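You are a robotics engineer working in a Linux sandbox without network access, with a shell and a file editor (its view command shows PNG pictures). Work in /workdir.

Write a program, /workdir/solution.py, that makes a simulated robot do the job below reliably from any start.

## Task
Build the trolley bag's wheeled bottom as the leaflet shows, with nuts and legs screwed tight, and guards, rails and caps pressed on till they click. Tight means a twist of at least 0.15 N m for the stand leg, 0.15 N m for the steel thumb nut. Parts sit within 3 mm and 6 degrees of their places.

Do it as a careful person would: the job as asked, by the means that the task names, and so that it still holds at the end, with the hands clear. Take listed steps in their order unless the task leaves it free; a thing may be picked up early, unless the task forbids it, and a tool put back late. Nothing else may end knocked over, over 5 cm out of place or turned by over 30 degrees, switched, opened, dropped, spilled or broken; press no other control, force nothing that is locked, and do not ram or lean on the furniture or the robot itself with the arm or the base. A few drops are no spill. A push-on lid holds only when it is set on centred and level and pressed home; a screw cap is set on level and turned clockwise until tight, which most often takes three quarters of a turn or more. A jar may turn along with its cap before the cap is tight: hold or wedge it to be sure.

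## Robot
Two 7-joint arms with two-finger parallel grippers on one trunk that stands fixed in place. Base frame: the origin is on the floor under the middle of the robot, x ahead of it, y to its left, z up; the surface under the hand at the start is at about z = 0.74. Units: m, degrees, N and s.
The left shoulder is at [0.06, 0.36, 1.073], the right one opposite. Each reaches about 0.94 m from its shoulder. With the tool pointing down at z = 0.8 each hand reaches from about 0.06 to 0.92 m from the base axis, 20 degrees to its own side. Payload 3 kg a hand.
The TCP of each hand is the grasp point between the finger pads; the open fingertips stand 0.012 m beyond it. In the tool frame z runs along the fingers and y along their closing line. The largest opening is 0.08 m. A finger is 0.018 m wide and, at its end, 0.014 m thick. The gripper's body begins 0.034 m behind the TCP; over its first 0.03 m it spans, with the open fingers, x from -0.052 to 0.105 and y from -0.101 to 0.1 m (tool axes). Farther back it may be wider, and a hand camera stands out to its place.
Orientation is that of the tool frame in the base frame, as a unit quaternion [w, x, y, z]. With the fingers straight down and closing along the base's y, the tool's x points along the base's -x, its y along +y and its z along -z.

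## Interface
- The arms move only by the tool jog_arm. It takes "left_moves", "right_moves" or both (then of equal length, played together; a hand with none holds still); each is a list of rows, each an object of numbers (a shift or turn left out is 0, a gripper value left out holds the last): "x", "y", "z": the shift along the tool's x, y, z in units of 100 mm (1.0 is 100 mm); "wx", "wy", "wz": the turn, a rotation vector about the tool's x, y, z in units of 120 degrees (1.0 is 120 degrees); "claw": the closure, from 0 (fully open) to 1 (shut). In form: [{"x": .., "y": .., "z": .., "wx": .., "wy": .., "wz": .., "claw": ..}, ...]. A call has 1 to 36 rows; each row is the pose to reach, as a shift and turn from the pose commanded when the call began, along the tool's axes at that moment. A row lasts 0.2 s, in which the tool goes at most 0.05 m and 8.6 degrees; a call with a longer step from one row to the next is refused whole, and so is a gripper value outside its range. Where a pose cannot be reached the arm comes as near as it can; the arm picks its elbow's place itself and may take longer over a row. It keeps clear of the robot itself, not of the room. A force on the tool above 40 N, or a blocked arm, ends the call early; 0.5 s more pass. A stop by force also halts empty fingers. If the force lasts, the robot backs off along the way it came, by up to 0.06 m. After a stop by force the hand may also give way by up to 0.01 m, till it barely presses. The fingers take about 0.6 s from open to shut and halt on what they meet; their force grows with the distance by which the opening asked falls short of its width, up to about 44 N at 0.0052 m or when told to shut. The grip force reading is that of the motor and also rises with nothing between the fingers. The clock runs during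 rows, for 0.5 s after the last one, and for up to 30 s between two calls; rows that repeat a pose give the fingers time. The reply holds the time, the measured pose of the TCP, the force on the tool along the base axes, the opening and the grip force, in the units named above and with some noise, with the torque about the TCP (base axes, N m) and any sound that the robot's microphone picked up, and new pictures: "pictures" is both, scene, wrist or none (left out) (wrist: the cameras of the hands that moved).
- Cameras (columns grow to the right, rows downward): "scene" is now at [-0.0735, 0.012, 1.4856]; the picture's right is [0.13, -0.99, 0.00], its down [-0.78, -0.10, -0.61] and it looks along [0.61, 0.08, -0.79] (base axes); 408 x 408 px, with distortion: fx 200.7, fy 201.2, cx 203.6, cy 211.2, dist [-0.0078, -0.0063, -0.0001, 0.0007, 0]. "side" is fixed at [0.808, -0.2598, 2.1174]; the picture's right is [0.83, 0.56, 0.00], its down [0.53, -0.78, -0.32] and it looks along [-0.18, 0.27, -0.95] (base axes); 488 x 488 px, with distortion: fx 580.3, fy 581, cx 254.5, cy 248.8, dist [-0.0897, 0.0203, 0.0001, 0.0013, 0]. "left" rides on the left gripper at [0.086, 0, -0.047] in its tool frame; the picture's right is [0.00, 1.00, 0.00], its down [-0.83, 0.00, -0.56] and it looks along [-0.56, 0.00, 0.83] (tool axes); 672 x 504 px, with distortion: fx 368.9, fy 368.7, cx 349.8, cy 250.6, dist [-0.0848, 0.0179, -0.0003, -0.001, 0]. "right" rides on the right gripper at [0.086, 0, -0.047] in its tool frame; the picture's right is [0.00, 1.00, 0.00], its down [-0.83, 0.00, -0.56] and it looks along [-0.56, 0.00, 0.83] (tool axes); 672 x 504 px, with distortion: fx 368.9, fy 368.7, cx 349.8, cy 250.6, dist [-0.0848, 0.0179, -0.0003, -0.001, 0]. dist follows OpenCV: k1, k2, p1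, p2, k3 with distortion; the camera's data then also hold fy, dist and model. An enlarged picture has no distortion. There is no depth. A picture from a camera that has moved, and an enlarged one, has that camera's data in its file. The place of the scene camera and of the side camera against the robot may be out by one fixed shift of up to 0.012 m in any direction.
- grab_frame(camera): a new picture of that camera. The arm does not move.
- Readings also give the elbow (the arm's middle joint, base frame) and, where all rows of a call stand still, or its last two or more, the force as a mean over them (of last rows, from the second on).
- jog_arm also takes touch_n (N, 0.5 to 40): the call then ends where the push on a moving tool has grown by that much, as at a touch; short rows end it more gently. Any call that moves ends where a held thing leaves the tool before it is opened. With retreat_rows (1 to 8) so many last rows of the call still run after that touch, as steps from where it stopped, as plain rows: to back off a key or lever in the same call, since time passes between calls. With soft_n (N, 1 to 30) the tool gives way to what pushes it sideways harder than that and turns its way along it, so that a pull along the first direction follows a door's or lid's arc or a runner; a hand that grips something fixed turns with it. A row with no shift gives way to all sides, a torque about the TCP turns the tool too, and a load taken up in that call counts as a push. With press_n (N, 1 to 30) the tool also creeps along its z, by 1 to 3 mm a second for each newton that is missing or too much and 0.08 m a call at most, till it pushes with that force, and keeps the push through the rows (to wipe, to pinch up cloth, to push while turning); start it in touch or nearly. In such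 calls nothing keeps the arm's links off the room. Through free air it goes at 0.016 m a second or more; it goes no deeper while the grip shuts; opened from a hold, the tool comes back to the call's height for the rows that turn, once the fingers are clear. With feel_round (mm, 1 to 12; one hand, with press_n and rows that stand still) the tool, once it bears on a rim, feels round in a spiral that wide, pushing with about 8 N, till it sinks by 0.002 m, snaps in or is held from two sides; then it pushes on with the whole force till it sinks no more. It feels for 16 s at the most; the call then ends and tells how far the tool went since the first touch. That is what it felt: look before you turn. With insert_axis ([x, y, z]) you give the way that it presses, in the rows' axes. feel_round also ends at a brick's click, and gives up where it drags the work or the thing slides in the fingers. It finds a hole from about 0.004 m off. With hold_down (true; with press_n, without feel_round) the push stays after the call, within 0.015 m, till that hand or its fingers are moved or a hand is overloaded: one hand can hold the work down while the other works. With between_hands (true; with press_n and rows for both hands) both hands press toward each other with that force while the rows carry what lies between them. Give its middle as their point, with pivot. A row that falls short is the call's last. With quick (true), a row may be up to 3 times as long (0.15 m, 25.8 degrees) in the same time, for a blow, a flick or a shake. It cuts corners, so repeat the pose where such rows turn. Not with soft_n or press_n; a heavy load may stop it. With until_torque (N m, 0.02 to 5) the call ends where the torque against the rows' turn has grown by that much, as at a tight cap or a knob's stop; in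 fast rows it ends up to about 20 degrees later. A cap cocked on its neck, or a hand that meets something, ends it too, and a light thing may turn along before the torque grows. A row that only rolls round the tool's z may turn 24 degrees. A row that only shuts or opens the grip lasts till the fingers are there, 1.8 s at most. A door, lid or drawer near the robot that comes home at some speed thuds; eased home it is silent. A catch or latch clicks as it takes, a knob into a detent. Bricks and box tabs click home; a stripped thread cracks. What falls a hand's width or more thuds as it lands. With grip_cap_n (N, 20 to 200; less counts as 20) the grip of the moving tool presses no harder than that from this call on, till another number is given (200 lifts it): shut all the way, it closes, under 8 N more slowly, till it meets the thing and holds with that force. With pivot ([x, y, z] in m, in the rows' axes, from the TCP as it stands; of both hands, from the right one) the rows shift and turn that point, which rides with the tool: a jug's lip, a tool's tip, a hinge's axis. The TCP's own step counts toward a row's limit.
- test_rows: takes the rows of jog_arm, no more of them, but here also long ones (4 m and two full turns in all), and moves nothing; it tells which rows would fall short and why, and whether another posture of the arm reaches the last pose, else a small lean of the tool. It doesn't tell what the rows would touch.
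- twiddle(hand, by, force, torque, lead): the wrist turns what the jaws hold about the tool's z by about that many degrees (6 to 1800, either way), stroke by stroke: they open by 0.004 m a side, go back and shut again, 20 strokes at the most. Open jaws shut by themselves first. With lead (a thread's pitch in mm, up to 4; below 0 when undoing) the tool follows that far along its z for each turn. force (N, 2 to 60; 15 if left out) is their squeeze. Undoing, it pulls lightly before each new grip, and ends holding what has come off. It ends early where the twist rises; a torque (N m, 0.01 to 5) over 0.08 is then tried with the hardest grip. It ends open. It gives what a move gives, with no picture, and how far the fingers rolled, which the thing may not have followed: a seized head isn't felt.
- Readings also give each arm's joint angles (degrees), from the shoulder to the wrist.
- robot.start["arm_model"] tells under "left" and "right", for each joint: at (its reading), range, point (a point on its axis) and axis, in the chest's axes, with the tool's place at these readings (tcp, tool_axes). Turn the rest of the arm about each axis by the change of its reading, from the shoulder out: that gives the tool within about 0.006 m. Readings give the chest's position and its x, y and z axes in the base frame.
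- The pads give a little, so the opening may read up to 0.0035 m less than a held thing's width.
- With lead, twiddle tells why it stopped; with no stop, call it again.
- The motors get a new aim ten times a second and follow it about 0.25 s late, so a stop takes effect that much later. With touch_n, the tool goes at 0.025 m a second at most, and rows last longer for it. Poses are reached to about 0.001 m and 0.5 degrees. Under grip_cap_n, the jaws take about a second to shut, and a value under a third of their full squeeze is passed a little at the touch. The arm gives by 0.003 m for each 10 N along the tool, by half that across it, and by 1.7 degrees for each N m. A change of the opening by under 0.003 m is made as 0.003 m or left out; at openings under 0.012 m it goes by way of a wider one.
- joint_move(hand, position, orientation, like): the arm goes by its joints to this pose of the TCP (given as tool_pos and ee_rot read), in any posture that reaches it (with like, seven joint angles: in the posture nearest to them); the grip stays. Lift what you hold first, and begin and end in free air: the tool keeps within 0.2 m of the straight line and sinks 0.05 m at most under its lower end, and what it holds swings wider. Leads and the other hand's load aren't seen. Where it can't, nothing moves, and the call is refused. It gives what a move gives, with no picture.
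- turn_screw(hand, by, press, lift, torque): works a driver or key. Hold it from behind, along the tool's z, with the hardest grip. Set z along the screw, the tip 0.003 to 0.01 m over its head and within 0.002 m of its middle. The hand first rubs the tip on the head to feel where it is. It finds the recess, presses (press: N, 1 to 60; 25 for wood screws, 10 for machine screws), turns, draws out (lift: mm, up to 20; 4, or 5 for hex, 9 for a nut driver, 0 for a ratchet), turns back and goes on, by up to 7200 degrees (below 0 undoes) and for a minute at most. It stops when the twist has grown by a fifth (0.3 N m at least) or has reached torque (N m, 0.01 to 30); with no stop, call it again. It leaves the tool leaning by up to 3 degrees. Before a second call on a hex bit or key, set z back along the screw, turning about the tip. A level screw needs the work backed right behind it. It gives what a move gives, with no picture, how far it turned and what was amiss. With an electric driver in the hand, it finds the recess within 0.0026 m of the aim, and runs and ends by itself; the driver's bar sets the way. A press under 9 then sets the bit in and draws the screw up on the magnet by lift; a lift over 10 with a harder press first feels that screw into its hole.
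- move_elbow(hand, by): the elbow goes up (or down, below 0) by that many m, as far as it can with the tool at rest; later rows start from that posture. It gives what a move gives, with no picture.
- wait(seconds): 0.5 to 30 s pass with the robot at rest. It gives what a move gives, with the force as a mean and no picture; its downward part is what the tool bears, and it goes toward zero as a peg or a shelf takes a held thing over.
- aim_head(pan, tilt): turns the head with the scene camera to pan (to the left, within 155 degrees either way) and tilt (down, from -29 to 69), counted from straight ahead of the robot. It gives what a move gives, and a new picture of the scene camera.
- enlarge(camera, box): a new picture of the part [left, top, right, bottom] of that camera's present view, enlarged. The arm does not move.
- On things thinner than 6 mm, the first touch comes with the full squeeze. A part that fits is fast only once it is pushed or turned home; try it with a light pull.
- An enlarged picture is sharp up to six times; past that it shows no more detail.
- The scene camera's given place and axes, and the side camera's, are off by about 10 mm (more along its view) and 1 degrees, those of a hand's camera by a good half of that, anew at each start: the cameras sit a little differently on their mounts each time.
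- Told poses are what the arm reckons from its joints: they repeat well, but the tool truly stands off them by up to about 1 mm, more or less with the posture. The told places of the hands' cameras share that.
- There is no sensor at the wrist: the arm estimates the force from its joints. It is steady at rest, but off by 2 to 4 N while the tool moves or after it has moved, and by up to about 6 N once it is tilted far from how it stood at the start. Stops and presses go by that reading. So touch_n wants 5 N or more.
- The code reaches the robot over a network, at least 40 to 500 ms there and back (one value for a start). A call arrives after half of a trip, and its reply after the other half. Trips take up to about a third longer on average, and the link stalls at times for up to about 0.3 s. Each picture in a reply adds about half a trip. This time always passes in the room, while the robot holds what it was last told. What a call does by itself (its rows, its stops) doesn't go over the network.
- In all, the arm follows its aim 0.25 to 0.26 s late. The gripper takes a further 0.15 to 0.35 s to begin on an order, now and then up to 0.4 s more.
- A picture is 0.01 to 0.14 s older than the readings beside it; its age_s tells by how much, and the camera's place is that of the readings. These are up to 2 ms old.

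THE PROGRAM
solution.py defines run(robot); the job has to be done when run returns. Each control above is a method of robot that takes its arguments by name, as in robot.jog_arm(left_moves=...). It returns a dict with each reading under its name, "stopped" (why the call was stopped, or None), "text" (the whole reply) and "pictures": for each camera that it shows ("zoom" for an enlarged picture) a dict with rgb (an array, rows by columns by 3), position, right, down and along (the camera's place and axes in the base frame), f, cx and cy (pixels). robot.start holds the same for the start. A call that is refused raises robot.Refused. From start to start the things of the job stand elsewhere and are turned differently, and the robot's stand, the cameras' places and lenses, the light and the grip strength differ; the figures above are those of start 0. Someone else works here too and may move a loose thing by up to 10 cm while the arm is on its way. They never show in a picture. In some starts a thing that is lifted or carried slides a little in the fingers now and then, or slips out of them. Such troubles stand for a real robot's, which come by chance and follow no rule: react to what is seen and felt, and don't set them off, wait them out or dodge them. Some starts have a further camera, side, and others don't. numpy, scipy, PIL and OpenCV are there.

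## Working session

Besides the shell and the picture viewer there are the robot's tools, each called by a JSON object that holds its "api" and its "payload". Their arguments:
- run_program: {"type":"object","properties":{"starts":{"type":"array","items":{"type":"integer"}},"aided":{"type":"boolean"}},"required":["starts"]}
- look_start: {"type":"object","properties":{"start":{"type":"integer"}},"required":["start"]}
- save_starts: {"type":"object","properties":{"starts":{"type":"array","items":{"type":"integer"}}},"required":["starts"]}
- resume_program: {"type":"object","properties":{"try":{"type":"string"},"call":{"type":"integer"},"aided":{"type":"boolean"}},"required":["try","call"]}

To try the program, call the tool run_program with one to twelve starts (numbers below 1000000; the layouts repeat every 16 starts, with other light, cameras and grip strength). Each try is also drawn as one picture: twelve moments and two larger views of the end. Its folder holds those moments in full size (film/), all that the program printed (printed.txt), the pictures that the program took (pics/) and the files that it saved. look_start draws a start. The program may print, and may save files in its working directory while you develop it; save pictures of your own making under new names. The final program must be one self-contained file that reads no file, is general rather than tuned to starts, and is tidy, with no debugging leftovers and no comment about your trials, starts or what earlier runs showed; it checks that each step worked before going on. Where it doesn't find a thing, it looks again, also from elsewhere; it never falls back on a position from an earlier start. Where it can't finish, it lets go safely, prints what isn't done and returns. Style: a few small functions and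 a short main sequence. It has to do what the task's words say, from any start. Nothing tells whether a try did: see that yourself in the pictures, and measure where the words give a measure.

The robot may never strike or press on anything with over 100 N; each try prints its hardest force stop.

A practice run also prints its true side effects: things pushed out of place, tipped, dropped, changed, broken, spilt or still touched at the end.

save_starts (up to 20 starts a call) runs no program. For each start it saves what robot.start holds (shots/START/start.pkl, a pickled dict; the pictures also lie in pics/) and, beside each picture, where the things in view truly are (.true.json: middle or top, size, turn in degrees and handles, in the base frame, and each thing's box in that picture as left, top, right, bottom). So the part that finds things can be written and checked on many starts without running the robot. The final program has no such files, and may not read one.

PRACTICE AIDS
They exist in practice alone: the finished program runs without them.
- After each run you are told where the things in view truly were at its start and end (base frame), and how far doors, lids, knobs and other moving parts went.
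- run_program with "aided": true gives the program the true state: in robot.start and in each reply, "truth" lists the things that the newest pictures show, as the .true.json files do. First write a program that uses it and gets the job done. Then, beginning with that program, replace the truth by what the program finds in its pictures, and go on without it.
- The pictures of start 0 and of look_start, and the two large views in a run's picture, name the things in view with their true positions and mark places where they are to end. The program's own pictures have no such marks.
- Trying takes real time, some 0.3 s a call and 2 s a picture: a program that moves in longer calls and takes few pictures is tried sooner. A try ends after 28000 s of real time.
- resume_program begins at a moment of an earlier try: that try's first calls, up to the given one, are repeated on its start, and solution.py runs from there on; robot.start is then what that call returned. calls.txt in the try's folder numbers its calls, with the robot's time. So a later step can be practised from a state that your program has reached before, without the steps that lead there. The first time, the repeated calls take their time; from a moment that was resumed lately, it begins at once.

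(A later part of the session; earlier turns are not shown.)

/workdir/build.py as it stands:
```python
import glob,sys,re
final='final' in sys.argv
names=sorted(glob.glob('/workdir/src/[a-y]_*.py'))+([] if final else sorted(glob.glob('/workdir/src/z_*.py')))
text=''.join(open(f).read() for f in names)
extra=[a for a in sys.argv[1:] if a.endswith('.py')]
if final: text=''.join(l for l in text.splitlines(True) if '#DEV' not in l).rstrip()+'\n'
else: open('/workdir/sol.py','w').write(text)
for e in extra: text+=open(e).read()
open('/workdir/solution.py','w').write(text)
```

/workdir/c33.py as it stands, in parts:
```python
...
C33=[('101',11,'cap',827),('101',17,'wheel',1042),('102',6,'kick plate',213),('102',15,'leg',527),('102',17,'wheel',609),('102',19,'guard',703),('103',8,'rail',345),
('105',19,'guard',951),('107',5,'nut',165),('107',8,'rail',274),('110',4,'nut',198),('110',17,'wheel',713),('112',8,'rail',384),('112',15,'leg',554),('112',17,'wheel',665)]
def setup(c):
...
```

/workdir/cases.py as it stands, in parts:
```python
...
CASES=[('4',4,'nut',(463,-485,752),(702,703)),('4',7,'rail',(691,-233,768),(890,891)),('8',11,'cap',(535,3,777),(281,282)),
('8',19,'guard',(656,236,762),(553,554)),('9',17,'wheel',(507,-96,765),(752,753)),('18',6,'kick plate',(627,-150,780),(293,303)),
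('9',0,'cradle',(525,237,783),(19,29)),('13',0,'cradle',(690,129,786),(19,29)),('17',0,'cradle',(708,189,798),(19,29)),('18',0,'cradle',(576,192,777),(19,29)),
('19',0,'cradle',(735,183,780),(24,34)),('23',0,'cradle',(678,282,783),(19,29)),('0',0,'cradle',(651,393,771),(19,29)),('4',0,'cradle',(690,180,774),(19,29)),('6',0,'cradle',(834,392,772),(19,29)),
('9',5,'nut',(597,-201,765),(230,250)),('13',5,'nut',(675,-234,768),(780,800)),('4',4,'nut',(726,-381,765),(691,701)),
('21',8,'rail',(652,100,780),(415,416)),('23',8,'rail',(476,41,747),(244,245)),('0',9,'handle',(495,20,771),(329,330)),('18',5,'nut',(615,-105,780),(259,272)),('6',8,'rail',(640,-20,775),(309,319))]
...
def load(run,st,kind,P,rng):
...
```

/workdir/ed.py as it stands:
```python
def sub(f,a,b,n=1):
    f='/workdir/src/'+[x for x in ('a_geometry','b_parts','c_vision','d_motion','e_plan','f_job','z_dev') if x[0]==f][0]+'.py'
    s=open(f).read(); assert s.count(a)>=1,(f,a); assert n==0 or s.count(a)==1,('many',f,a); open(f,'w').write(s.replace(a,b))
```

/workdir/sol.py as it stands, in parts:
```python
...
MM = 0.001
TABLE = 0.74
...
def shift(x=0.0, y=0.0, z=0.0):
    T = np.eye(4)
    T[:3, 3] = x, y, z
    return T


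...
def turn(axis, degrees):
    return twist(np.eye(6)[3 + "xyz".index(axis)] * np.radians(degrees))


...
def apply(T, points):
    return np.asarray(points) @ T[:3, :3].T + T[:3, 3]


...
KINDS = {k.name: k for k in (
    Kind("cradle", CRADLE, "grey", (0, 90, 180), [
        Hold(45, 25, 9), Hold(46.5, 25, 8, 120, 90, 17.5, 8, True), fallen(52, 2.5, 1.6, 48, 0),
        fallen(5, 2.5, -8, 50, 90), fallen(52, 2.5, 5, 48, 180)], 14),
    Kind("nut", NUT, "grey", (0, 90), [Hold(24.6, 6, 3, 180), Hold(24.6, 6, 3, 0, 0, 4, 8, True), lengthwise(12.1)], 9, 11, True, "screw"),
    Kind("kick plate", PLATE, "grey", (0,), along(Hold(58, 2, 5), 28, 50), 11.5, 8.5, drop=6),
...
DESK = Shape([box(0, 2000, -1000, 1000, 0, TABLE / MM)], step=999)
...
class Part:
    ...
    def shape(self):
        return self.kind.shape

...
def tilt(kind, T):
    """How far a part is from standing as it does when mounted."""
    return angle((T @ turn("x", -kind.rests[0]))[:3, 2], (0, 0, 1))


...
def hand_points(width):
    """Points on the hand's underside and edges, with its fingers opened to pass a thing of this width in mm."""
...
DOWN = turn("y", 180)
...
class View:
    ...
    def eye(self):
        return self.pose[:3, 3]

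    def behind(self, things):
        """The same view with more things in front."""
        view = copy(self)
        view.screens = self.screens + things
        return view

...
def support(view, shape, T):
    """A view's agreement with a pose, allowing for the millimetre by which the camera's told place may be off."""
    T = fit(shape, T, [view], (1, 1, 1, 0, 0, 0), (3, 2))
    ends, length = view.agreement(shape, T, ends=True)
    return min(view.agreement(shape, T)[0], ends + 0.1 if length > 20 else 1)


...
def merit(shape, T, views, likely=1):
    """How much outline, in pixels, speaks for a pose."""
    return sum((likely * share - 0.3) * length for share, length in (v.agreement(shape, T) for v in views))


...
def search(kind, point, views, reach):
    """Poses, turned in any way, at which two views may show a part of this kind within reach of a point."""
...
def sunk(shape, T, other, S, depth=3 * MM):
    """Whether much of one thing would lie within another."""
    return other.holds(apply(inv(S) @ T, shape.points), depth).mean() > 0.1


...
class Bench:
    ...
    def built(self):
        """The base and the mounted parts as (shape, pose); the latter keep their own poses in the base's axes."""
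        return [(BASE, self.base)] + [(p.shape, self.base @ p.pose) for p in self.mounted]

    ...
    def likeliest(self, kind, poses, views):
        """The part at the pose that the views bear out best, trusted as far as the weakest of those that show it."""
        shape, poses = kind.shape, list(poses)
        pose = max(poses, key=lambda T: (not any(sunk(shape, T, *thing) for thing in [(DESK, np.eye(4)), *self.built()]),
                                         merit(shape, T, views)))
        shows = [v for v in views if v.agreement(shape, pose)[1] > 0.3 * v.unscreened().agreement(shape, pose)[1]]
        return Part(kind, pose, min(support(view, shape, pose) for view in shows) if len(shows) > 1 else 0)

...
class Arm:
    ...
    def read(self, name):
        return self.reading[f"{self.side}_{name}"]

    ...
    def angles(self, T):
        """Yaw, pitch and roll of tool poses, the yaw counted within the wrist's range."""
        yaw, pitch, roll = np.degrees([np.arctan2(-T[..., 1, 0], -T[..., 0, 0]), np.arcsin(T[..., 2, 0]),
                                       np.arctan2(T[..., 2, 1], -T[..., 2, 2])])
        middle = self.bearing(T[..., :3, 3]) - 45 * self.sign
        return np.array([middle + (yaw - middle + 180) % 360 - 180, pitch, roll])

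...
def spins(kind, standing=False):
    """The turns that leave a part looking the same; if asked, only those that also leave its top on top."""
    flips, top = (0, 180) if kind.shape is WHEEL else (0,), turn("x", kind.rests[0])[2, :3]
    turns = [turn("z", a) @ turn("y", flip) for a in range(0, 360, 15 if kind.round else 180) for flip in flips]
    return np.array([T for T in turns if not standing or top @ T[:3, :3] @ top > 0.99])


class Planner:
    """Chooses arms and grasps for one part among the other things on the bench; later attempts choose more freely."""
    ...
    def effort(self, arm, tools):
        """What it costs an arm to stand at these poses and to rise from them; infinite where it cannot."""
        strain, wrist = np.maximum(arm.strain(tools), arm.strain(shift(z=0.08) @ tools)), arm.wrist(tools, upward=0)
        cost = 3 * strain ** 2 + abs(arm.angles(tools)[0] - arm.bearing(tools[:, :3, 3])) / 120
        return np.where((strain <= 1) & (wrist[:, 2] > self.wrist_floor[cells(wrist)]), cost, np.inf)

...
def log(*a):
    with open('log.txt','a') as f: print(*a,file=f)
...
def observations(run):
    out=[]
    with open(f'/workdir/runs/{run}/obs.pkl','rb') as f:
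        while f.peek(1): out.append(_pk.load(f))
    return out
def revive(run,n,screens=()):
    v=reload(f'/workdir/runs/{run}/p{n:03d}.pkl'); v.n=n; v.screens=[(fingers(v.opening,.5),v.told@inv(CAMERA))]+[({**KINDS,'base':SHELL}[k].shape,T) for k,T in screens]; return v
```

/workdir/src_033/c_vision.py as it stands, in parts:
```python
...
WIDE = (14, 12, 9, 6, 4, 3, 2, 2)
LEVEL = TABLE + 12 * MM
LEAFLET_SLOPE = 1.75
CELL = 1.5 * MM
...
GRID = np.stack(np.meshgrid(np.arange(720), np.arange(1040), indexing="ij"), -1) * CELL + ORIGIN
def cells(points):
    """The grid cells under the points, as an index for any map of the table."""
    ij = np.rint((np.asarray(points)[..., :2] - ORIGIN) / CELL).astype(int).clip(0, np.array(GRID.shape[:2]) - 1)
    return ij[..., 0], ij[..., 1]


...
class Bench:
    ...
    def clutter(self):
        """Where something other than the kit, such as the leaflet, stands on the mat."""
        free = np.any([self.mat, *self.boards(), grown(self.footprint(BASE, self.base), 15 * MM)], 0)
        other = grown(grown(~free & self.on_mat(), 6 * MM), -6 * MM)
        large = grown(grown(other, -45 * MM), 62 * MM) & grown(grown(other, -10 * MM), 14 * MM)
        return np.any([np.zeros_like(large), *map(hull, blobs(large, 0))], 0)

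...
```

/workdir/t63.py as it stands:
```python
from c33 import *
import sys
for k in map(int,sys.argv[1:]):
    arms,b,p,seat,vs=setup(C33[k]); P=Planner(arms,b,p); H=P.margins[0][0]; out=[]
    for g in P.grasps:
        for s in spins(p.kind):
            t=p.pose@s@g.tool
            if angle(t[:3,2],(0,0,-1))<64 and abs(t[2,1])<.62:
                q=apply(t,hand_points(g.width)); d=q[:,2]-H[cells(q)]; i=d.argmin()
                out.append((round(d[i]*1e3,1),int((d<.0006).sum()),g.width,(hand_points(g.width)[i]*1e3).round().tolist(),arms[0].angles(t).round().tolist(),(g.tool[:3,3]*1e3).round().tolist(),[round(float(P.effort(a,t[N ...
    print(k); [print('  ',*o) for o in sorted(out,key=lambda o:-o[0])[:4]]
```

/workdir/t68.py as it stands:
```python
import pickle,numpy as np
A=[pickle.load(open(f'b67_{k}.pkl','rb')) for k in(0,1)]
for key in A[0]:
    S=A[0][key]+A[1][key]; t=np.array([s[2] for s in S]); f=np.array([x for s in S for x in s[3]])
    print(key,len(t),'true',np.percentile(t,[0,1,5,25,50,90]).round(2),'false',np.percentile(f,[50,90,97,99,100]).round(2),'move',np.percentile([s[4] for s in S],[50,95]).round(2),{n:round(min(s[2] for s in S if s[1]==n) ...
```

```bash
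cd /workdir; cat c33.py; sed -n 1,200p src/c_vision.py | grep -n "def edges" -A14; cat t67.py
```

```text
# cases of run 033: last measured pose of the kind in that state
from cases import *
import re
C33=[('101',11,'cap',827),('101',17,'wheel',1042),('102',6,'kick plate',213),('102',15,'leg',527),('102',17,'wheel',609),('102',19,'guard',703),('103',8,'rail',345),
('105',19,'guard',951),('107',5,'nut',165),('107',8,'rail',274),('110',4,'nut',198),('110',17,'wheel',713),('112',8,'rail',384),('112',15,'leg',554),('112',17,'wheel',665)]
def setup(c):
    run=f'033_start{c[0]}'; arms,b=restore(pickle.load(open(f'runs/{run}/state_{c[1]}.pkl','rb')),R); O=observations(run)
    bases={vs[0][0]:pose for what,name,pose,vs in O if what=='base'}; b.put_base(bases[max(n for n in bases if n<=c[3])])
    what,name,pose,vs=[o for o in O if o[0]=='measure' and o[3][-1][0]==c[3]][-1]
    kind=KINDS[name]; p=Part(kind,settled(kind,pose))
    nxt=pickle.load(open(f'runs/{run}/state_{c[1]+1}.pkl','rb')) if c[1]<19 else None
    if nxt: b.loose=[Part(KINDS[n],T,t) for n,T,t in nxt['loose']]
    b.loose=[q for q in b.loose if not(q.kind is kind and (norm(q.middle-p.middle)<0.03 or c[1]==19))]; b.enter(p)
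    return arms,b,p,leaflet()[c[1]],[revive(run,n,s) for n,s in vs]
if __name__=='__main__':
    import sys
    ims=[]
    for k,c in enumerate(C33):
        if sys.argv[1:] and str(k) not in sys.argv[1:]: continue
        arms,b,p,seat,vs=setup(c)
        ims.append(crop(vs[0],p.middle,0.09,[(p.shape,p.pose)],f'{k} {c[2]}',300))
        h=b.heights(); i,j=cells(p.middle); w=h[i-70:i+70,j-70:j+70][::-1,::-1]
        ims.append(cv2.resize(cv2.applyColorMap(np.uint8(((w-TABLE)/0.08).clip(0,1)*255),cv2.COLORMAP_TURBO),(300,300),interpolation=cv2.INTER_NEAREST))
    sheet(ims,6)
98:    def edges(self, uv, normal, reach):
99-        """How far along each normal the nearest strong edge lies, and its clearness from 0 to 1."""
100-        if not len(uv):
101-            return np.zeros(0), np.zeros(0)
102-        k = np.arange(-reach - 1, reach + 1.01, 0.5)
103-        at = (uv[:, None] + k[:, None] * normal[:, None]).astype(np.float32)
104-        line = cv2.remap(self.image, at, None, cv2.INTER_CUBIC, borderMode=cv2.BORDER_REPLICATE)
105-        g = norm(line[:, 2:] - line[:, :-2], axis=2)
106-        peak = (g[:, 1:-1] >= g[:, 2:]) & (g[:, 1:-1] > g[:, :-2])
107-        j = np.argmax(peak * np.sqrt(g[:, 1:-1]) * np.exp(-(k[2:-2] / reach) ** 2), 1) + 1
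108-        a, b, c = (g[np.arange(len(uv)), j + d] for d in (-1, 0, 1))
109-        offset = k[j + 1] + (0.25 * (a - c) / np.minimum(a - 2 * b + c, -1e-6)).clip(-0.5, 0.5)
110-        return offset, peak.any(1) * b * b / (b * b + self.grain ** 2)
111-
112-    def agreement(self, shape, T, ends=False):
from cases import *
import sys,glob,collections,time
def make(taps,gf,floor=0.1):
    def edges(self, uv, normal, reach):
        if not len(uv): return np.zeros(0), np.zeros(0)
        k = np.arange(-reach - 1, reach + 1.01, 0.5)
        at = (uv[:, None] + k[:, None] * normal[:, None])
        line = np.mean([cv2.remap(self.image, np.float32(at + t*normal[:,None,::-1]*(1,-1)), None, cv2.INTER_CUBIC, borderMode=cv2.BORDER_REPLICATE) for t in taps],0)
        g = norm(line[:, 2:] - line[:, :-2], axis=2)
        peak = (g[:, 1:-1] >= g[:, 2:]) & (g[:, 1:-1] > g[:, :-2])
        j = np.argmax(peak * np.sqrt(g[:, 1:-1]) * np.exp(-(k[2:-2] / reach) ** 2), 1) + 1
        a, b, c = (g[np.arange(len(uv)), j + d] for d in (-1, 0, 1))
        offset = k[j + 1] + (0.25 * (a - c) / np.minimum(a - 2 * b + c, -1e-6)).clip(-0.5, 0.5)
        gr=(self.grain-0.1)*gf+floor
        return offset, peak.any(1) * b * b / (b * b + gr ** 2)
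    return edges
V={'old':make((0,),1),'3':make((-2,0,2),.65),'3b':make((-2,0,2),.45,.16),'5':make((-3.6,-1.8,0,1.8,3.6),.45,.12),'1b':make((0,),.45,.16)}
rng=np.random.default_rng(0); S=collections.defaultdict(list)
for f in sorted(glob.glob('runs/034_*/log.txt'))[int(sys.argv[1])::2]:
    run=f[5:-8]; seen=collections.Counter()
    for what,name,pose,vs in observations(run):
        if what!='measure' or len(vs)!=3 or seen[name]>=2: continue
        seen[name]+=1; sh=KINDS[name].shape; vs=[revive(run,k,s) for k,s in vs]
        View.edges=V['old']
        if min(support(v,sh,pose) for v in vs)<0.36: continue
        r=np.ptp(sh.corners,axis=0).max()
        offs=[shift(*(r*.5+0.012)*np.array([np.cos(a),np.sin(a),0]))@pose@about(sh.middle,turn('z',rng.uniform(0,360))) for a in rng.uniform(0,7,2)]
        for key,fn in V.items():
            View.edges=fn
            T=fit(sh,pose,vs,(3,3,3,5,5,5),WIDE[4:]); tr=min(support(v,sh,T) for v in vs)
            fs=[]
            for O in offs:
                F=fit(sh,O,vs,(3,3,3,5,5,5),WIDE[2:]); fs.append(min(support(v,sh,F) for v in vs))
            S[key].append((run,name,tr,fs,norm(apply(T-pose,sh.middle))*1e3))
pickle.dump(dict(S),open(f'b67_{sys.argv[1]}.pkl','wb'))
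```

```bash
cd /workdir; python3 t68.py; R=034 N=900 python3 t49.py 54:6:6 51:0:1; sed -n '/^STATE 6/,/^STATE 7/p' runs/034_start54/log.txt | grep -vE "^   (picture)" | cut -c1-250 | sed -n 1,45p
```

```text
old 205 true [0.33 0.4  0.51 0.65 0.72 0.82] false [0.1  0.16 0.18 0.2  0.26] move [0.02 0.14] {'cradle': np.float64(0.37), 'nut': np.float64(0.48), 'leg': np.float64(0.5), 'rail': np.float64(0.33), 'cap': np.float64(0.67)}
3 205 true [0.4  0.45 0.55 0.67 0.74 0.84] false [0.1  0.16 0.19 0.21 0.24] move [0.03 0.17] {'cradle': np.float64(0.42), 'nut': np.float64(0.51), 'leg': np.float64(0.55), 'rail': np.float64(0.4), 'cap': np.float64(0.71)}
3b 205 true [0.38 0.45 0.54 0.66 0.74 0.83] false [0.1  0.15 0.18 0.21 0.24] move [0.03 0.17] {'cradle': np.float64(0.43), 'nut': np.float64(0.51), 'leg': np.float64(0.55), 'rail': np.float64(0.38), 'cap': np.float64(0.71)}
5 205 true [0.44 0.45 0.56 0.68 0.74 0.83] false [0.11 0.16 0.2  0.22 0.24] move [0.06 0.25] {'cradle': np.float64(0.45), 'nut': np.float64(0.54), 'leg': np.float64(0.57), 'rail': np.float64(0.44), 'cap': np.float64(0.74)}
1b 205 true [0.35 0.47 0.55 0.67 0.74 0.83] false [0.12 0.18 0.21 0.24 0.3 ] move [0.02 0.14] {'cradle': np.float64(0.44), 'nut': np.float64(0.51), 'leg': np.float64(0.55), 'rail': np.float64(0.35), 'cap': np.float64(0.7)}
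54:6:6 p191m(845,-133,757 t0 0.91) p192m(844,-133,757 t0 0.87) take l-4 T:on its way g0 p205H(914,-110,746 t170 0.54) p207H(794,-31,759 t24 0.76) p209m(794,-31,760 t24 0.86) c(sinf f1.5 n0) T:to its place g0 g16 p224m(794,-31,759 t24 0.88) c(sinf f1.5 n0) T:to its place g17 g12 p239m(794,-31,759 t24 0.87) c(sinf f2.3 n0) T:to its place g0 g14 p254m(794,-31,758 t24 0.86) c(sinf f1.7 n0) T:to its place g0 g16 p269m(794,-31,759 t24 0.87) c(sinf f2.4 n0) T:to its place
51:0:1 p17m(807,338,770 t8 0.45) p18m(807,338,770 t8 0.4) T:it was seen g3 g4 p31H(675,20,819 t147 0.19) p33H(390,-89,763 t107 0.2) p35H(372,104,765 t162 0.17) p37H(368,-42,784 t111 0.26) p39H(799,333,782 t127 0.2) p41m(807,337,770 t8 0.45) p42m(807,338,770 t8 0.37) T:it was seen g4 g5 p57H(776,-81,762 t131 0.24) p59H(666,217,770 t173 0.19) p61H(735,-109,788 t143 0.19) p63H(378,40,802 t143 0.17) p65H(361,-17,811 t157 0.22) p67H(417,217,811 t133 0.11) p69m(807,338,770 t8 0.44) p70m(807,338,770 t8 0.37) T:it was seen g4 p85H(691,57,875 t150 0.16) p87H(411,129,786 t161 0.17) p89H(376,-36,784 t112 0.14) p91H(404,276,776 t147 0.19) p93H(407,-239,768 t120 0.16) p95H(807,337,769 t8 0.45) p97H(690,449,771 t7 0.44) p99m(690,449,771 t7 0.47) p100m(690,449,771 t7 0.43) take T:on its way g3 g5 p115H(686,446,771 t8 0.43) p117H(807,338,770 t8 0.41) p119H(491,513,772 t145 0.17) p121H(665,194,806 t159 0.23) p1
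STATE 6 1777.4
   . 1780.7 r 7  [ 800.  -146.1  879.7] [ 16.  -17.9  -0.2] [1.1, -0.8, -0.1] 0.28 0.0311 J 15 44 2 87 -2 31 2 E 1.24
   . 1782.2 r 1  [ 800.  -146.3  879.7] [ 16.  -17.9  -0.3] [1.2, -1.0, 0.0] 0.26 0.0799 J 15 44 2 87 -2 31 2 E 1.24
   . 1785.5 r 4  [ 837.4 -135.1  861. ] [16.3 -7.7  0.2] [0.2, -1.4, -1.2] 0.09 0.0799 J 15 60 2 57 -2 55 0 E 1.16
measure kick plate [ 844.7 -133.3  757. ] 0.0 0.91 [0.91, 0.92]
cost 29.7 direct 47.3 start 9.3 finish 0.6 3
plan right False [ 90. -20.  -3.] [ -0. -20.  -3.] [-6. -0.  0.] 0 5.4 0 False
   . 1792.3 r 14  [ 842.  -133.4  816.7] [ 90.2 -20.   -3.1] [1.3, -1.7, -1.8] 0.35 0.0799 J 0 70 25 51 -5 54 -79 E 1.11
measure kick plate [ 844.4 -133.2  757.4] 0.0 0.87 [0.91, 0.93, 0.87]
   . 1794.1 r 1  [ 842.1 -133.8  817.1] [ 90.2 -19.9  -3.2] [1.4, -1.6, -1.5] 0.33 0.0649 J 0 70 25 51 -5 54 -79 E 1.11
   . 1794.9 r 1  [ 842.9 -133.6  791.5] [ 90.2 -20.4  -3.2] [0.1, -2.2, -1.0] -0.11 0.0649 J 1 74 25 48 -5 54 -80 E 1.09
   . 1797.0 r 7 {'touch_n': 9} [ 843.6 -132.4  766.8] [ 90.2 -19.9  -3. ] [1.7, -1.0, -1.1] 0.32 0.0649 J 2 78 24 43 -5 55 -80 E 1.06
   . 1798.7 r 1  [ 843.7 -132.8  766.9] [ 90.2 -19.9  -3. ] [2.2, -0.6, -2.1] 0.31 0.0574 J 2 78 24 43 -5 54 -80 E 1.06
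taken -0.6 [ 0.8 -0.4 -0.8  0.  -0.1  0.1]
   . 1799.7 r 1  [ 842.4 -133.6  787. ] [ 90.3 -19.8  -3.1] [1.3, -1.0, -1.8] 0.15 0.0574 J 1 74 24 47 -5 54 -80 E 1.08
   . 1802.7 r 16  [727.5  22.9 864.2] [ 33.8 -19.9  -3.1] [1.3, -2.4, -1.6] 0.32 0.0047 J 29 45 1 89 -5 26 0 E 1.24 stopped in row 10 (right hand): the held thing left the tool; the commanded pose is now the measured one
   . 1803.7 r 1  [727.  24. 884.] [ 33.8 -19.9  -3.1] [1.1, -2.2, -1.1] 0.12 0.0 J 29 43 1 89 -5 28 0 E 1.25
   . 1806.8 r 11  [ 843.8 -133.   797.8] [ 90.2 -20.   -3. ] [1.2, -1.2, -1.2] 0.02 0.0 J 1 74 25 47 -5 55 -80 E 1.09
   . 1807.7 r 1  [ 843.5 -133.4  789.2] [ 90.2 -19.9  -3. ] [0.6, -1.4, -0.9] 0.31 0.0 J 1 75 24 47 -5 54 -80 E 1.08
   . 1808.5 r 1  [ 843.4 -133.3  790.1] [ 90.2 -19.9  -3. ] [0.7, -1.4, -0.6] 0.19 0.0 J 1 74 24 47 -5 54 -80 E 1.08
   . 1813.0 r 19 {'touch_n': 7} [ 843.6 -133.7  763.4] [ 90.1 -19.9  -2.9] [1.6, -2.5, -0.6] 0.12 0.0 J 2 79 24 43 -5 54 -81 E 1.06
lowered [-0.1 -0.9 -3.5]
   . 1814.4 r 1  [ 844.3 -133.8  764.9] [ 90.1 -19.9  -2.9] [3.8, -1.9, 1.5] 0.1 0.065 J 2 79 24 42 -5 55 -81 E 1.06
   . 1816.0 r 1  [ 841.6 -132.3  797.2] [ 90.1 -19.9  -3. ] [1.6, -1.8, -1.3] 0.12 0.0654 J 1 73 24 49 -5 54 -80 E 1.09
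TROUBLE the right arm was stopped on its way
   . 1821.4 r 20  [ 359.9 -559.8 1000.9] [-19.8   0.1  -0.1] [0.7, 0.8, -1.9] 0.01 0.0654 J -36 -28 3 158 2 50 -15 E 1.39
   . 1825.0 l 14  [659.8 117.2 992.1] [-22.3  13.3   0.2] [-0.1, 0.7, 0.4] -0.06 0.0796 J 4 32 23 86 -12 78 7 E 1.3
base [ 0.4  0.1 -0.4 -0.   0.2 -0.1] [   0.77 4388.67]
   . 1828.3 l 8  [739.6 119.7 873.5] [14.5  5.1  0.1] [0.1, 0.1, 1.3] -0.06 0.0796 J 8 47 16 78 -10 61 39 E 1.23
   . 1832.0 l 11  [733.2 102.5 873.2] [-55.3   5.1   0.1] [1.0, -1.5, 1.2] -0.06 0.0796 J 4 49 24 77 -24 63 -22 E 1.22
base [ 0.3  0.  -0.1 -0.   0.1  0. ] [   0.71 5430.38]
gap kick plate [-0.   0.1  0.5] [ 0.  -0.2  0. ] [  0.04 755.61]
base [-0.5 -0.1 -0.   0.   0.1 -0. ] [   0.72 3781.15]
gap kick plate [-0.  -0.   0.5] [-0.  -0.1 -0.1] [  0.07 756.36]
   . 1835.9 l 8  [ 727.8  157.9 1034.6] [-16.9  13.1  -0.2] [0.6, -0.8, 0.2] -0.23 0.0796 J 5 42 20 62 -12 91 6 E 1.26
   . 1839.5 l 9  [ 716.2  432.1 1033.3] [ 5.9 12.9 -0.1] [-0.1, 0.2, 1.2] -0.12 0.0796 J -16 31 13 79 -6 84 3 E 1.3
   . 1842.1 l 5  [ 585.8  439.  1031.1] [ 8.3 24.9 -0. ] [0.7, 0.8, 1.2] -0.13 0.0796 J -19 15 12 102 -2 88 2 E 1.36
   . 1845.7 l 9  [ 564.6  166.9 1030.3] [-20.8  25.    0.4] [0.6, 0.5, 1.4] -0.14 0.0796 J -1 18 25 100 -6 89 5 E 1.35
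   . 1849.5 l 11  [ 359.3  560.2 1000.4] [20.   0.3 -0.2] [1.5, -0.4, 0.5] 0.21 0.0796 J -32 -28 -2 158 -1 50 -13 E 1.39
   . 1854.3 r 17  [ 678.1   34.4 1023.7] [32.4 -0.1 -0.1] [1.8, 0.5, -1.1] 0.03 0.0654 J 10 41 33 72 -22 74 10 E 1.27
   . 1855.5 r 1  [ 678.1   34.3 1023.7] [32.4 -0.1 -0.1] [1.8, 0.3, -1.1] 0.02 0.08 J 10 41 33 72 -22 74 10 E 1.27
   . 1859.0 r 8  [ 716.6 -204.9 1033.8] [13.3 12.7 -0. ] [1.2, 0.9, -1.3] 0.28 0.08 J -6 37 28 73 -15 87 8 E 1.28
   . 1861.6 r 5  [ 585.  -187.5 1031.8] [18.3 25.2 -0.1] [1.1, 1.2, 0.1] 0.02 0.08 J -9 21 31 96 -9 91 7 E 1.34
   . 1865.0 r 8  [ 555.2   78.  1031.4] [41.7 25.1  0. ] [0.4, 2.3, -1.1] 0.18 0.08 J 23 48 34 57 -20 107 10 E 1.24
[('kick plate', 0.47, 5), ('rail', 0.92, 3), ('rail', 0.84, 2), ('handle', 0.8, 0), ('cap', 0.84, 1), ('cap', 0.83, 1), ('collar', 0.76, 1), ('collar', 0.73, 17), ('leg', 0.87, 94), ('leg', 0.85, 94), ('wheel', 0.74, 1), ('wheel', 0.67, 1), ('guard',
```

```bash
cd /workdir; python3 - <<'E'
import re
s=open('c33.py').read()
s=s.replace("('112',17,'wheel',665)]","('112',17,'wheel',665),('034_start54',6,'kick plate',209)]").replace("run=f'033_start{c[0]}';","run=f'033_start{c[0]}' if c[0].isdigit() else c[0];")
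open('c33.py','w').write(s)
E
python3 c33.py 15; python3 t63.py 15; python3 - <<'E'
from c33 import *
a=cv2.imread('v/a.png')[:,:600]; v=revive('034_start54',208); v2=revive('034_start54',209)
b=np.hstack([v.rgb[...,::-1],v2.rgb[...,::-1]]); cv2.imwrite('v/a.png',np.vstack([np.pad(a,((0,0),(0,b.shape[1]-600),(0,0))),b]))
arms,b,p,seat,vs=setup(C33[15]); print(b.base[:3,3],(inv(b.base)@p.pose).round(3))
E
```

```text
15
   -0.4 11 58 [9.0, -46.0, 12.0] [72.0, -3.0, 20.0] [-50.0, 0.0, 12.0] [inf, inf]
   -0.4 11 58 [-9.0, 46.0, 12.0] [-108.0, 3.0, -20.0] [50.0, -0.0, 12.0] [inf, inf]
   -0.5 4 58 [2.0, -46.0, 12.0] [96.0, 42.0, 29.0] [2.0, 0.0, 12.0] [inf, inf]
   -1.0 11 58 [9.0, 46.0, 12.0] [-104.0, -6.0, -20.0] [50.0, -0.0, 11.0] [inf, inf]
[0.66238735 0.11627277 0.7677    ] [[-0.232  0.884  0.407  0.132]
 [-0.967 -0.256  0.004 -0.146]
 [ 0.107 -0.392  0.914 -0.01 ]
 [ 0.     0.     0.     1.   ]]
```

View /workdir/v/a.png

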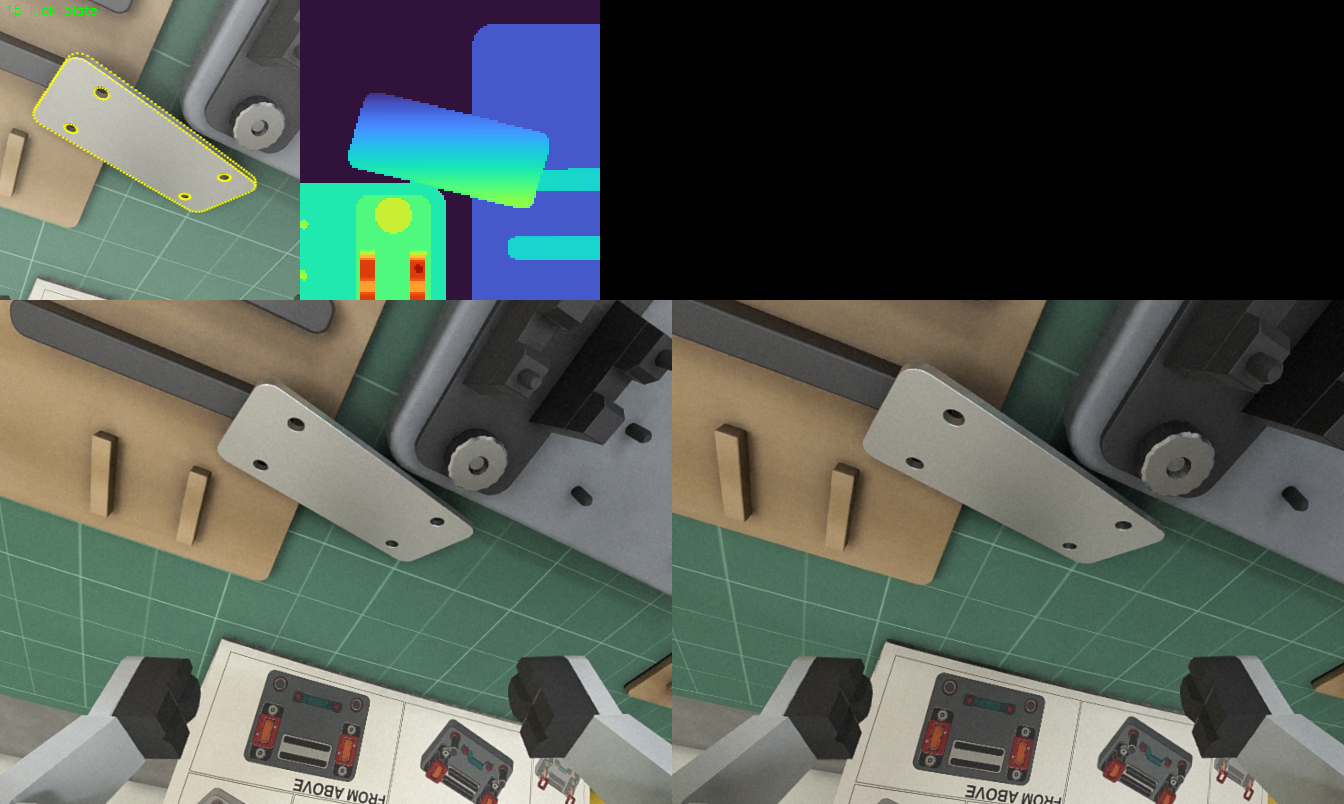

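```bash
cd /workdir; python3 c33.py 3 5 9 15; cat e21.py; grep -c "stopped on its way" runs/034_*/log.txt; grep -h "left the tool" runs/034_*/log.txt | wc -l
```

```text
# fault injection: drops
_hover=hover; _done=set(); _rng=[None]; _off=[0]
def hover(bench,kind,move,held):
    arm=move.arm
    if _rng[0] is None: _rng[0]=np.random.default_rng(int(abs(bench.base[0,3])*1e7)%100000)
    rng=_rng[0]; key=len(bench.mounted)
    if key not in _done and (move.final or rng.random()<0.4):
        _done.add(key)
        if rng.random()<(0.55 if kind.colour=='grey' else 0.4):
            arm.go(above(arm.pose,0.02))
            T=shift(z=(kind.lead+22)*MM)@bench.base@move.goal@inv(held); load=apply(held,kind.shape.points)
            h=min(1.05,floor(bench,[arm.pose,*arm.path(arm.route(T),0.02)],load)+0.015)
            arm.other.park()
            path=arm.path([*(shift(z=max(0,h-S[2,3]))@S for S in (arm.pose,*arm.route(T))),T])
            k=int(rng.random()**0.7*len(path))
            if k>15: arm.jog(arm.rows(path[:k-8])); path=path[k-8:]; k=8
            rows=arm.rows(path[:k+2]); rows[max(0,k-1)]['claw']=max(0,1-(move.grasp.width+8)/80)
            arm.jog(rows); log('INJECT',kind.name,((arm.pose[:3,3]-bench.base[:3,3])*1e3).round()); arm.grip(0)
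            arm.call(arm.robot.wait,seconds=2)
            raise Trouble('injected drop')
    return _hover(bench,kind,move,held)
_keep=keep
def keep(arm,view):
    _keep(arm,view)
    with open('truth.pkl','ab') as f: _pk.dump((SHOTS[0],arm.reading.get('truth')),f)
runs/034_start44/log.txt:0
runs/034_start45/log.txt:0
runs/034_start46/log.txt:0
runs/034_start47/log.txt:0
runs/034_start48/log.txt:1
runs/034_start49/log.txt:0
runs/034_start50/log.txt:0
runs/034_start51/log.txt:3
runs/034_start52/log.txt:1
runs/034_start53/log.txt:0
runs/034_start54/log.txt:1
runs/034_start57/log.txt:0
6
```

View /workdir/v/a.png

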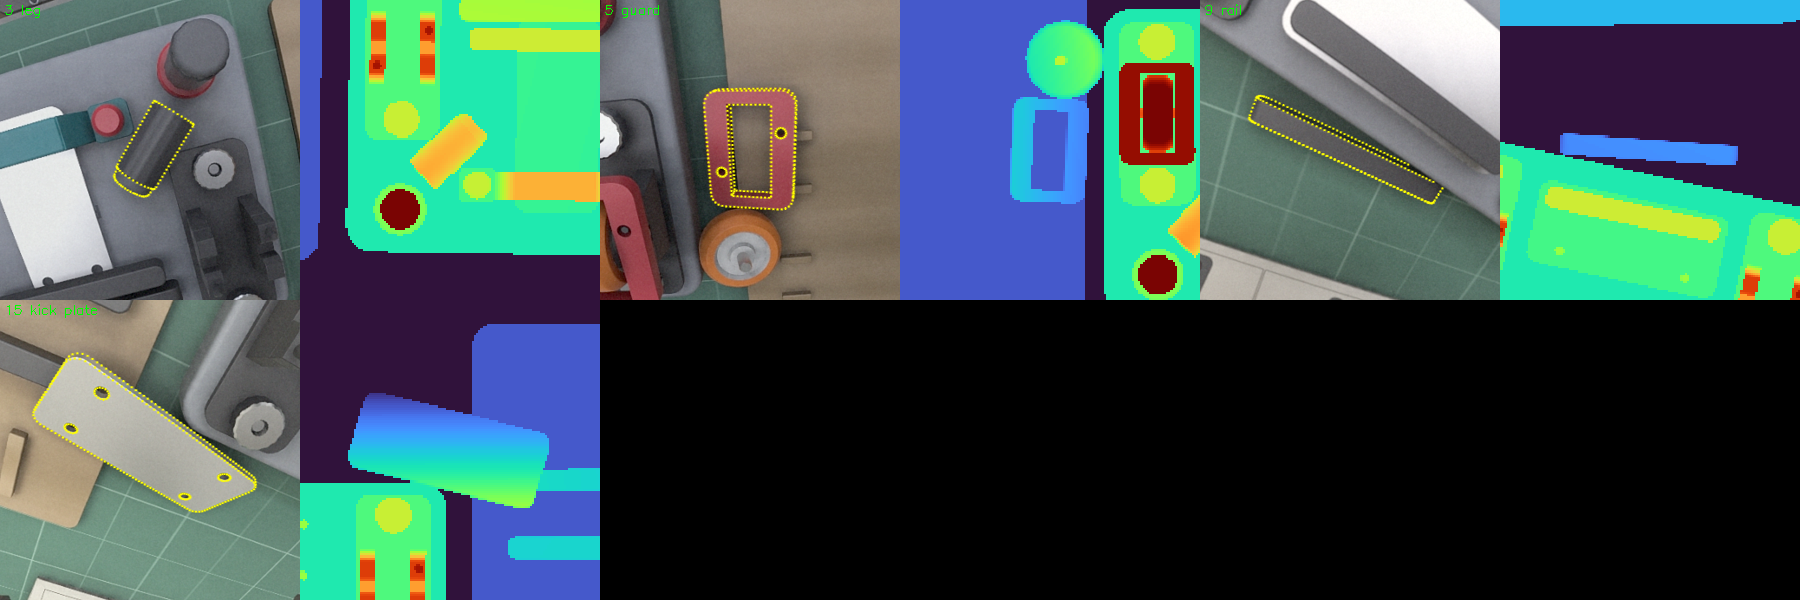

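```bash
cd /workdir; cp -r src src_034b; python3 - <<'E'
from ed import sub
sub('c','''        at = (uv[:, None] + k[:, None] * normal[:, None]).astype(np.float32)
        line = cv2.remap(self.image, at, None, cv2.INTER_CUBIC, borderMode=cv2.BORDER_REPLICATE)
        g = norm(line[:, 2:] - line[:, :-2], axis=2)
''','''        at, beside = uv[:, None] + k[:, None] * normal[:, None], normal[:, None, ::-1] * (1, -1)
        line = sum(cv2.remap(self.image, np.float32(at + t * beside), None, cv2.INTER_CUBIC, borderMode=cv2.BORDER_REPLICATE)
                   for t in (-2.6, 0, 2.6))
        g = norm(line[:, 2:] - line[:, :-2], axis=2) / 3
''')
sub('c','''b * b / (b * b + self.grain ** 2)

    def agreement''','''b * b / (b * b + (0.5 * self.grain + 0.06) ** 2)

    def agreement''')
sub('c','''        shape, poses = kind.shape, list(poses)
        pose = max(poses, key=lambda T: (not any(sunk(shape, T, *thing) for thing in [(DESK, np.eye(4)), *self.built()]),
                                         merit(shape, T, views)))
''','''        def worth(T):
            possible = not any(sunk(shape, T, *thing) for thing in [(DESK, np.eye(4)), *self.built()])
            return possible, sum((support(v, shape, T) - 0.3) * np.sqrt(v.agreement(shape, T)[1]) for v in views)

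        shape = kind.shape
        pose = max(poses, key=worth)
''')
E
python3 build.py; cat > t71.py <<'E'
# search + likeliest on the benchmark cases
from c33 import *
import sys
J=[('a',c) for c in CASES]+[('b',c) for c in C33]
for n,(w,c) in list(enumerate(J))[int(sys.argv[1])::2]:
    try:
        if w=='a':
            arms,b,kind,P,vs=load(*c); vs=[v.behind(b.built()) for v in vs]; t0=None
        else:
            arms,b,p,seat,vs=setup(c); kind,P,t0=p.kind,p.middle,round(tilt(p.kind,p.pose))
    except Exception as e: print(n,'skip',e); continue
    poses=list(search(kind,P+(0.008,-0.006,0),vs,0.04)); new=b.likeliest(kind,poses,vs)
    old=max(poses,key=lambda T:(not any(sunk(kind.shape,T,*th) for th in [(DESK,np.eye(4)),*b.built()]),merit(kind.shape,T,vs))); o=b.likeliest(kind,[old],vs)
    f=lambda p:f"d{norm(p.middle-P)*1e3:.0f} t{tilt(kind,p.pose):.0f} {p.trust:.2f}"
    print(n,kind.name,t0,'|',f(o),'|',f(new),'***' if norm(o.middle-new.middle)>.002 or abs(tilt(kind,o.pose)-tilt(kind,new.pose))>10 else '',flush=True)
E
time (python3 t71.py 0 > o1.txt 2>&1 & python3 t71.py 1 > o2.txt 2>&1; wait); sort -n o1.txt o2.txt
```

```text
0 nut None | d2 t150 0.67 | d2 t150 0.67 
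1 rail None | d0 t12 0.72 | d0 t12 0.72 
2 cap None | d2 t127 0.81 | d2 t127 0.81 
3 guard None | d2 t28 0.83 | d2 t27 0.84 
4 wheel None | d3 t52 0.79 | d3 t39 0.80 ***
5 kick plate None | d1 t20 0.77 | d1 t20 0.77 
6 cradle None | d1 t33 0.72 | d1 t33 0.72 
7 cradle None | d4 t43 0.62 | d4 t43 0.62 
8 cradle None | d2 t27 0.71 | d2 t27 0.72 
9 cradle None | d2 t46 0.54 | d2 t46 0.54 
10 cradle None | d2 t53 0.58 | d2 t53 0.58 
11 cradle None | d1 t49 0.62 | d1 t49 0.62 
12 cradle None | d2 t95 0.64 | d2 t95 0.64 
13 cradle None | d2 t90 0.65 | d2 t90 0.65 
14 cradle None | d3 t95 0.69 | d3 t95 0.69 
15 nut None | d2 t4 0.63 | d2 t4 0.64 
16 nut None | d0 t1 0.71 | d0 t1 0.71 
17 nut None | d12 t173 0.41 | d12 t7 0.42 ***
18 rail None | d31 t7 0.41 | d1 t94 0.81 ***
19 rail None | d1 t178 0.76 | d1 t179 0.76 
20 handle None | d1 t16 0.74 | d1 t16 0.74 
21 nut None | d7 t78 0.40 | d7 t78 0.40 
22 rail None | d26 t162 0.78 | d26 t162 0.78 
23 cap 0 | d0 t2 0.77 | d0 t2 0.77 
24 wheel 59 | d0 t114 0.84 | d0 t107 0.84 
25 kick plate 0 | d0 t0 0.96 | d0 t0 0.96 
26 leg 92 | d0 t92 0.77 | d0 t92 0.78 
27 wheel 80 | d0 t85 0.81 | d0 t85 0.81 
28 guard 11 | d0 t11 0.89 | d0 t11 0.89 
29 rail 98 | d0 t98 0.55 | d0 t98 0.55 
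30 guard 90 | d0 t90 0.66 | d0 t90 0.66 
31 nut 172 | d0 t8 0.69 | d0 t8 0.69 
32 rail 92 | d0 t92 0.67 | d0 t92 0.67 
33 nut 90 | d0 t89 0.51 | d0 t91 0.53 
34 wheel 59 | d0 t66 0.78 | d0 t60 0.78 
35 rail 145 | d0 t145 0.65 | d0 t35 0.66 ***
36 leg 90 | d11 t85 0.49 | d11 t85 0.49 
37 wheel 60 | d0 t92 0.88 | d0 t60 0.89 ***
38 kick plate 24 | d0 t24 0.88 | d0 t24 0.88 
real	2m38.957s
user	4m58.696s
sys	0m0.865s
```

```bash
cd /workdir; cat > t72.py <<'E'
from cases import *
import sys,glob,collections
for f in sorted(glob.glob('runs/034_*/log.txt'))[int(sys.argv[1])::2]:
    run=f[5:-8]; S=collections.defaultdict(list); seen=collections.Counter()
    for what,name,pose,vs in observations(run):
        if what not in('measure','check','hover'): continue
        seen[what,name]+=1
        if seen[what,name]>8: continue
        sh=KINDS[name].shape; vs=[revive(run,k,s) for k,s in vs]
        S[what].append((round(float(vs[0].agreement(sh,pose)[0] if what=='check' else min(support(v,sh,pose) for v in vs)),2),name[:3]))
    print(run[9:],*[w[0]+': '+' '.join(f'{a}{n}' for a,n in [x for x in sorted(S[w]) if x[0]>.2][:5]) for w in('measure','hover','check')],sep=' | ',flush=True)
E
time (python3 t72.py 0 > o1.txt 2>&1 & python3 t72.py 1 > o2.txt 2>&1; wait); sort -n o1.txt o2.txt; grep -n "0\.[345][0-9]*" src/f_job.py src/c_vision.py | grep -E "trust|share|support" | cut -c1-170
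```

```text
44 | m: 0.41rai 0.44rai 0.46rai 0.6leg 0.6nut | h: 0.6leg 0.63cra 0.63leg 0.64cra 0.65leg | c: 0.44rai 0.45rai 0.62nut 0.62nut 0.63nut
45 | m: 0.58leg 0.62nut 0.62nut 0.62nut 0.66nut | h: 0.59leg 0.6leg 0.62cra 0.63cra 0.63leg | c: 0.61cra 0.62nut 0.63nut 0.64nut 0.65leg
46 | m: 0.21rai 0.55nut 0.55nut 0.58whe 0.59cra | h: 0.33rai 0.6cra 0.6cra 0.63leg 0.65leg | c: 0.41rai 0.41rai 0.43rai 0.45rai 0.45rai
47 | m: 0.57nut 0.58nut 0.6nut 0.62whe 0.64whe | h: 0.63cra 0.64leg 0.66cra 0.69leg 0.71rai | c: 0.65leg 0.67nut 0.7leg 0.7nut 0.71cap
48 | m: 0.43rai 0.46rai 0.47rai 0.53nut 0.56nut | h: 0.58cra 0.61leg 0.62cra 0.64cra 0.66cra | c: 0.32gua 0.35gua 0.65nut 0.67leg 0.67nut
49 | m: 0.52leg 0.53nut 0.55leg 0.55nut 0.57nut | h: 0.47col 0.56leg 0.61cra 0.63cra 0.67leg | c: 0.58nut 0.6leg 0.61nut 0.62leg 0.63leg
50 | m: 0.63nut 0.65leg 0.65nut 0.66nut 0.69nut | h: 0.62leg 0.62leg 0.63cra 0.63cra 0.66leg | c: 0.64nut 0.65leg 0.66leg 0.67leg 0.67nut
51 | m: 0.45cra 0.45cra 0.48cra 0.51cra 0.53cra | h: 0.29leg 0.42whe 0.55cra 0.56whe 0.57leg | c: 0.22gua 0.24gua 0.25gua 0.26whe 0.27gua
52 | m: 0.62nut 0.63nut 0.64nut 0.65leg 0.66leg | h: 0.39nut 0.48leg 0.51nut 0.63leg 0.65nut | c: 0.64leg 0.65leg 0.65nut 0.66leg 0.66nut
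53 | m: 0.57nut 0.59nut 0.6nut 0.6nut 0.63cra | h: 0.59leg 0.6leg 0.61cra 0.61leg 0.63cra | c: 0.61leg 0.62nut 0.62nut 0.63nut 0.65leg
54 | m: 0.43rai 0.51rai 0.57leg 0.58rai 0.6leg | h: 0.58cra 0.63cra 0.65leg 0.65nut 0.66leg | c: 0.29kic 0.67leg 0.69cra 0.71cap 0.71cra
57 | m: 0.55leg 0.59nut 0.62nut 0.64nut 0.67nut | h: 0.59leg 0.6leg 0.62leg 0.62leg 0.63leg | c: 0.63nut 0.64nut 0.65nut 0.66nut 0.68nut
src/f_job.py:64:        if min(support(view, BASE, base) for view in views) > 0.5:
src/f_job.py:110:    arm, known = nearest(arms, point), [p for p in bench.loose if p.trust > 0.55]
src/f_job.py:116:    if part.trust > 0.47:
src/f_job.py:156:    if seen.trust < 0.5:
src/f_job.py:162:    if seen.trust < 0.42:
src/f_job.py:244:    if support(view, kind.shape, pose) < 0.38 or norm(slip[:3]) > 5 * MM or norm(slip[3:]) > np.radians(10):
src/c_vision.py:271:    return sum((likely * share - 0.3) * length for share, length in (v.agreement(shape, T) for v in views))
src/c_vision.py:389:        if part and part.trust > 0.35:
src/c_vision.py:475:        return sum(p.trust > 0.55 for p in self.lying(kind)) < self.missing(kind)
src/c_vision.py:488:        if share < (0.53 if self.mounted else 0.65) and not hidden:
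src/c_vision.py:493:        if share > 0.4:
src/c_vision.py:495:        return share > 0.4 or hidden
src/c_vision.py:502:        pose, share = best_fit(seat.shape, [lift @ place for lift in lifts], view, (0.3, 0.3, 2, 0.5, 0.5, 0.5), WIDE[2:])
src/c_vision.py:507:        return off[2] if share > 0.45 and norm(off[:2]) < 2.5 and upright and off[2] > -2.5 else None
src/c_vision.py:513:            return possible, sum((support(v, shape, T) - 0.3) * np.sqrt(v.agreement(shape, T)[1]) for v in views)
src/c_vision.py:593:        known = [stamp(p.shape, p.pose, view.eye, LEVEL) for p in self.loose if p.trust > 0.55]
src/c_vision.py:622:            if part.trust > 0.35 and taken[spot].mean() < 0.4:
src/c_vision.py:626:        self.loose = [p for parts in ranked for n, p in enumerate(parts) if n < self.missing(p.kind) or p.trust > 0.55]
real	0m37.914s
user	1m6.034s
sys	0m4.301s
```

```bash
cd /workdir; python3 - <<'E'
from ed import sub
import re
for f in ('src/c_vision.py','src/f_job.py'):
    s=open(f).read(); s=s.replace('p.trust > 0.55','p.trust > SURE'); open(f,'w').write(s)
sub('c','LEVEL = TABLE + 12 * MM\n','SURE = 0.52  # the share of its outline that has to show for a part to count as clearly seen\nLEVEL = TABLE + 12 * MM\n')
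sub('f','part.trust > 0.47','part.trust > 0.44')
sub('f','seen.trust < 0.42','seen.trust < 0.38')
E
python3 build.py; cat > t73.py <<'E'
from c33 import *
arms,b,p,seat,vs=setup(C33[15]); P=Planner(arms,b,p); H=P.margins[1][0]; out=[]
for lean in range(-60,61,10):
  for roll in range(-30,31,6):
    for x in (0,28,-28,50,-50):
      for over in (5,3,1):
        for s in spins(p.kind):
            t=p.pose@s@shift(x*MM,0,2*MM)@turn('y',lean)@turn('x',roll)@DOWN@shift(0,0,(over+29*abs(np.sin(np.radians(roll)))-12)*MM)
            q=apply(t,hand_points(58)); d=q[:,2]-H[cells(q)]; i=d.argmin(); e=[round(float(P.effort(a,t[None])[0]),1) for a in arms]
            if min(e)<99: out.append((round(d[i]*1e3,1),lean,roll,x,over,(hand_points(58)[i]*1e3).round().tolist(),arms[0].angles(t).round().tolist(),e))
[print(*o) for o in sorted(out,key=lambda o:-o[0])[:8]]
c=b.clutter(); print(apply(inv(b.base),np.c_[GRID[c],np.zeros(c.sum())]).min(0))
E
python3 t73.py
```

```text
2.9 -10 -24 -50 1 [9.0, 46.0, 12.0] [72.0, -3.0, -1.0] [1.1, inf]
2.5 0 -24 -50 1 [-9.0, 46.0, 12.0] [76.0, 6.0, -1.0] [2.4, inf]
2.3 -10 -18 -50 1 [9.0, -46.0, 12.0] [72.0, -3.0, 5.0] [2.1, inf]
2.2 -20 -24 -50 1 [9.0, 46.0, 12.0] [68.0, -12.0, -0.0] [0.5, inf]
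1.0 -30 -24 -50 1 [9.0, -46.0, 12.0] [64.0, -21.0, 1.0] [0.4, inf]
0.9 -10 -24 -50 3 [9.0, 46.0, 12.0] [72.0, -3.0, -1.0] [1.1, inf]
0.8 -20 -18 -50 1 [9.0, -46.0, 12.0] [68.0, -12.0, 6.0] [0.9, inf]
0.6 0 -24 -50 3 [-9.0, 46.0, 12.0] [76.0, 6.0, -1.0] [2.4, inf]
[ 0.2885247  -0.19821058 -0.7677    ]
```

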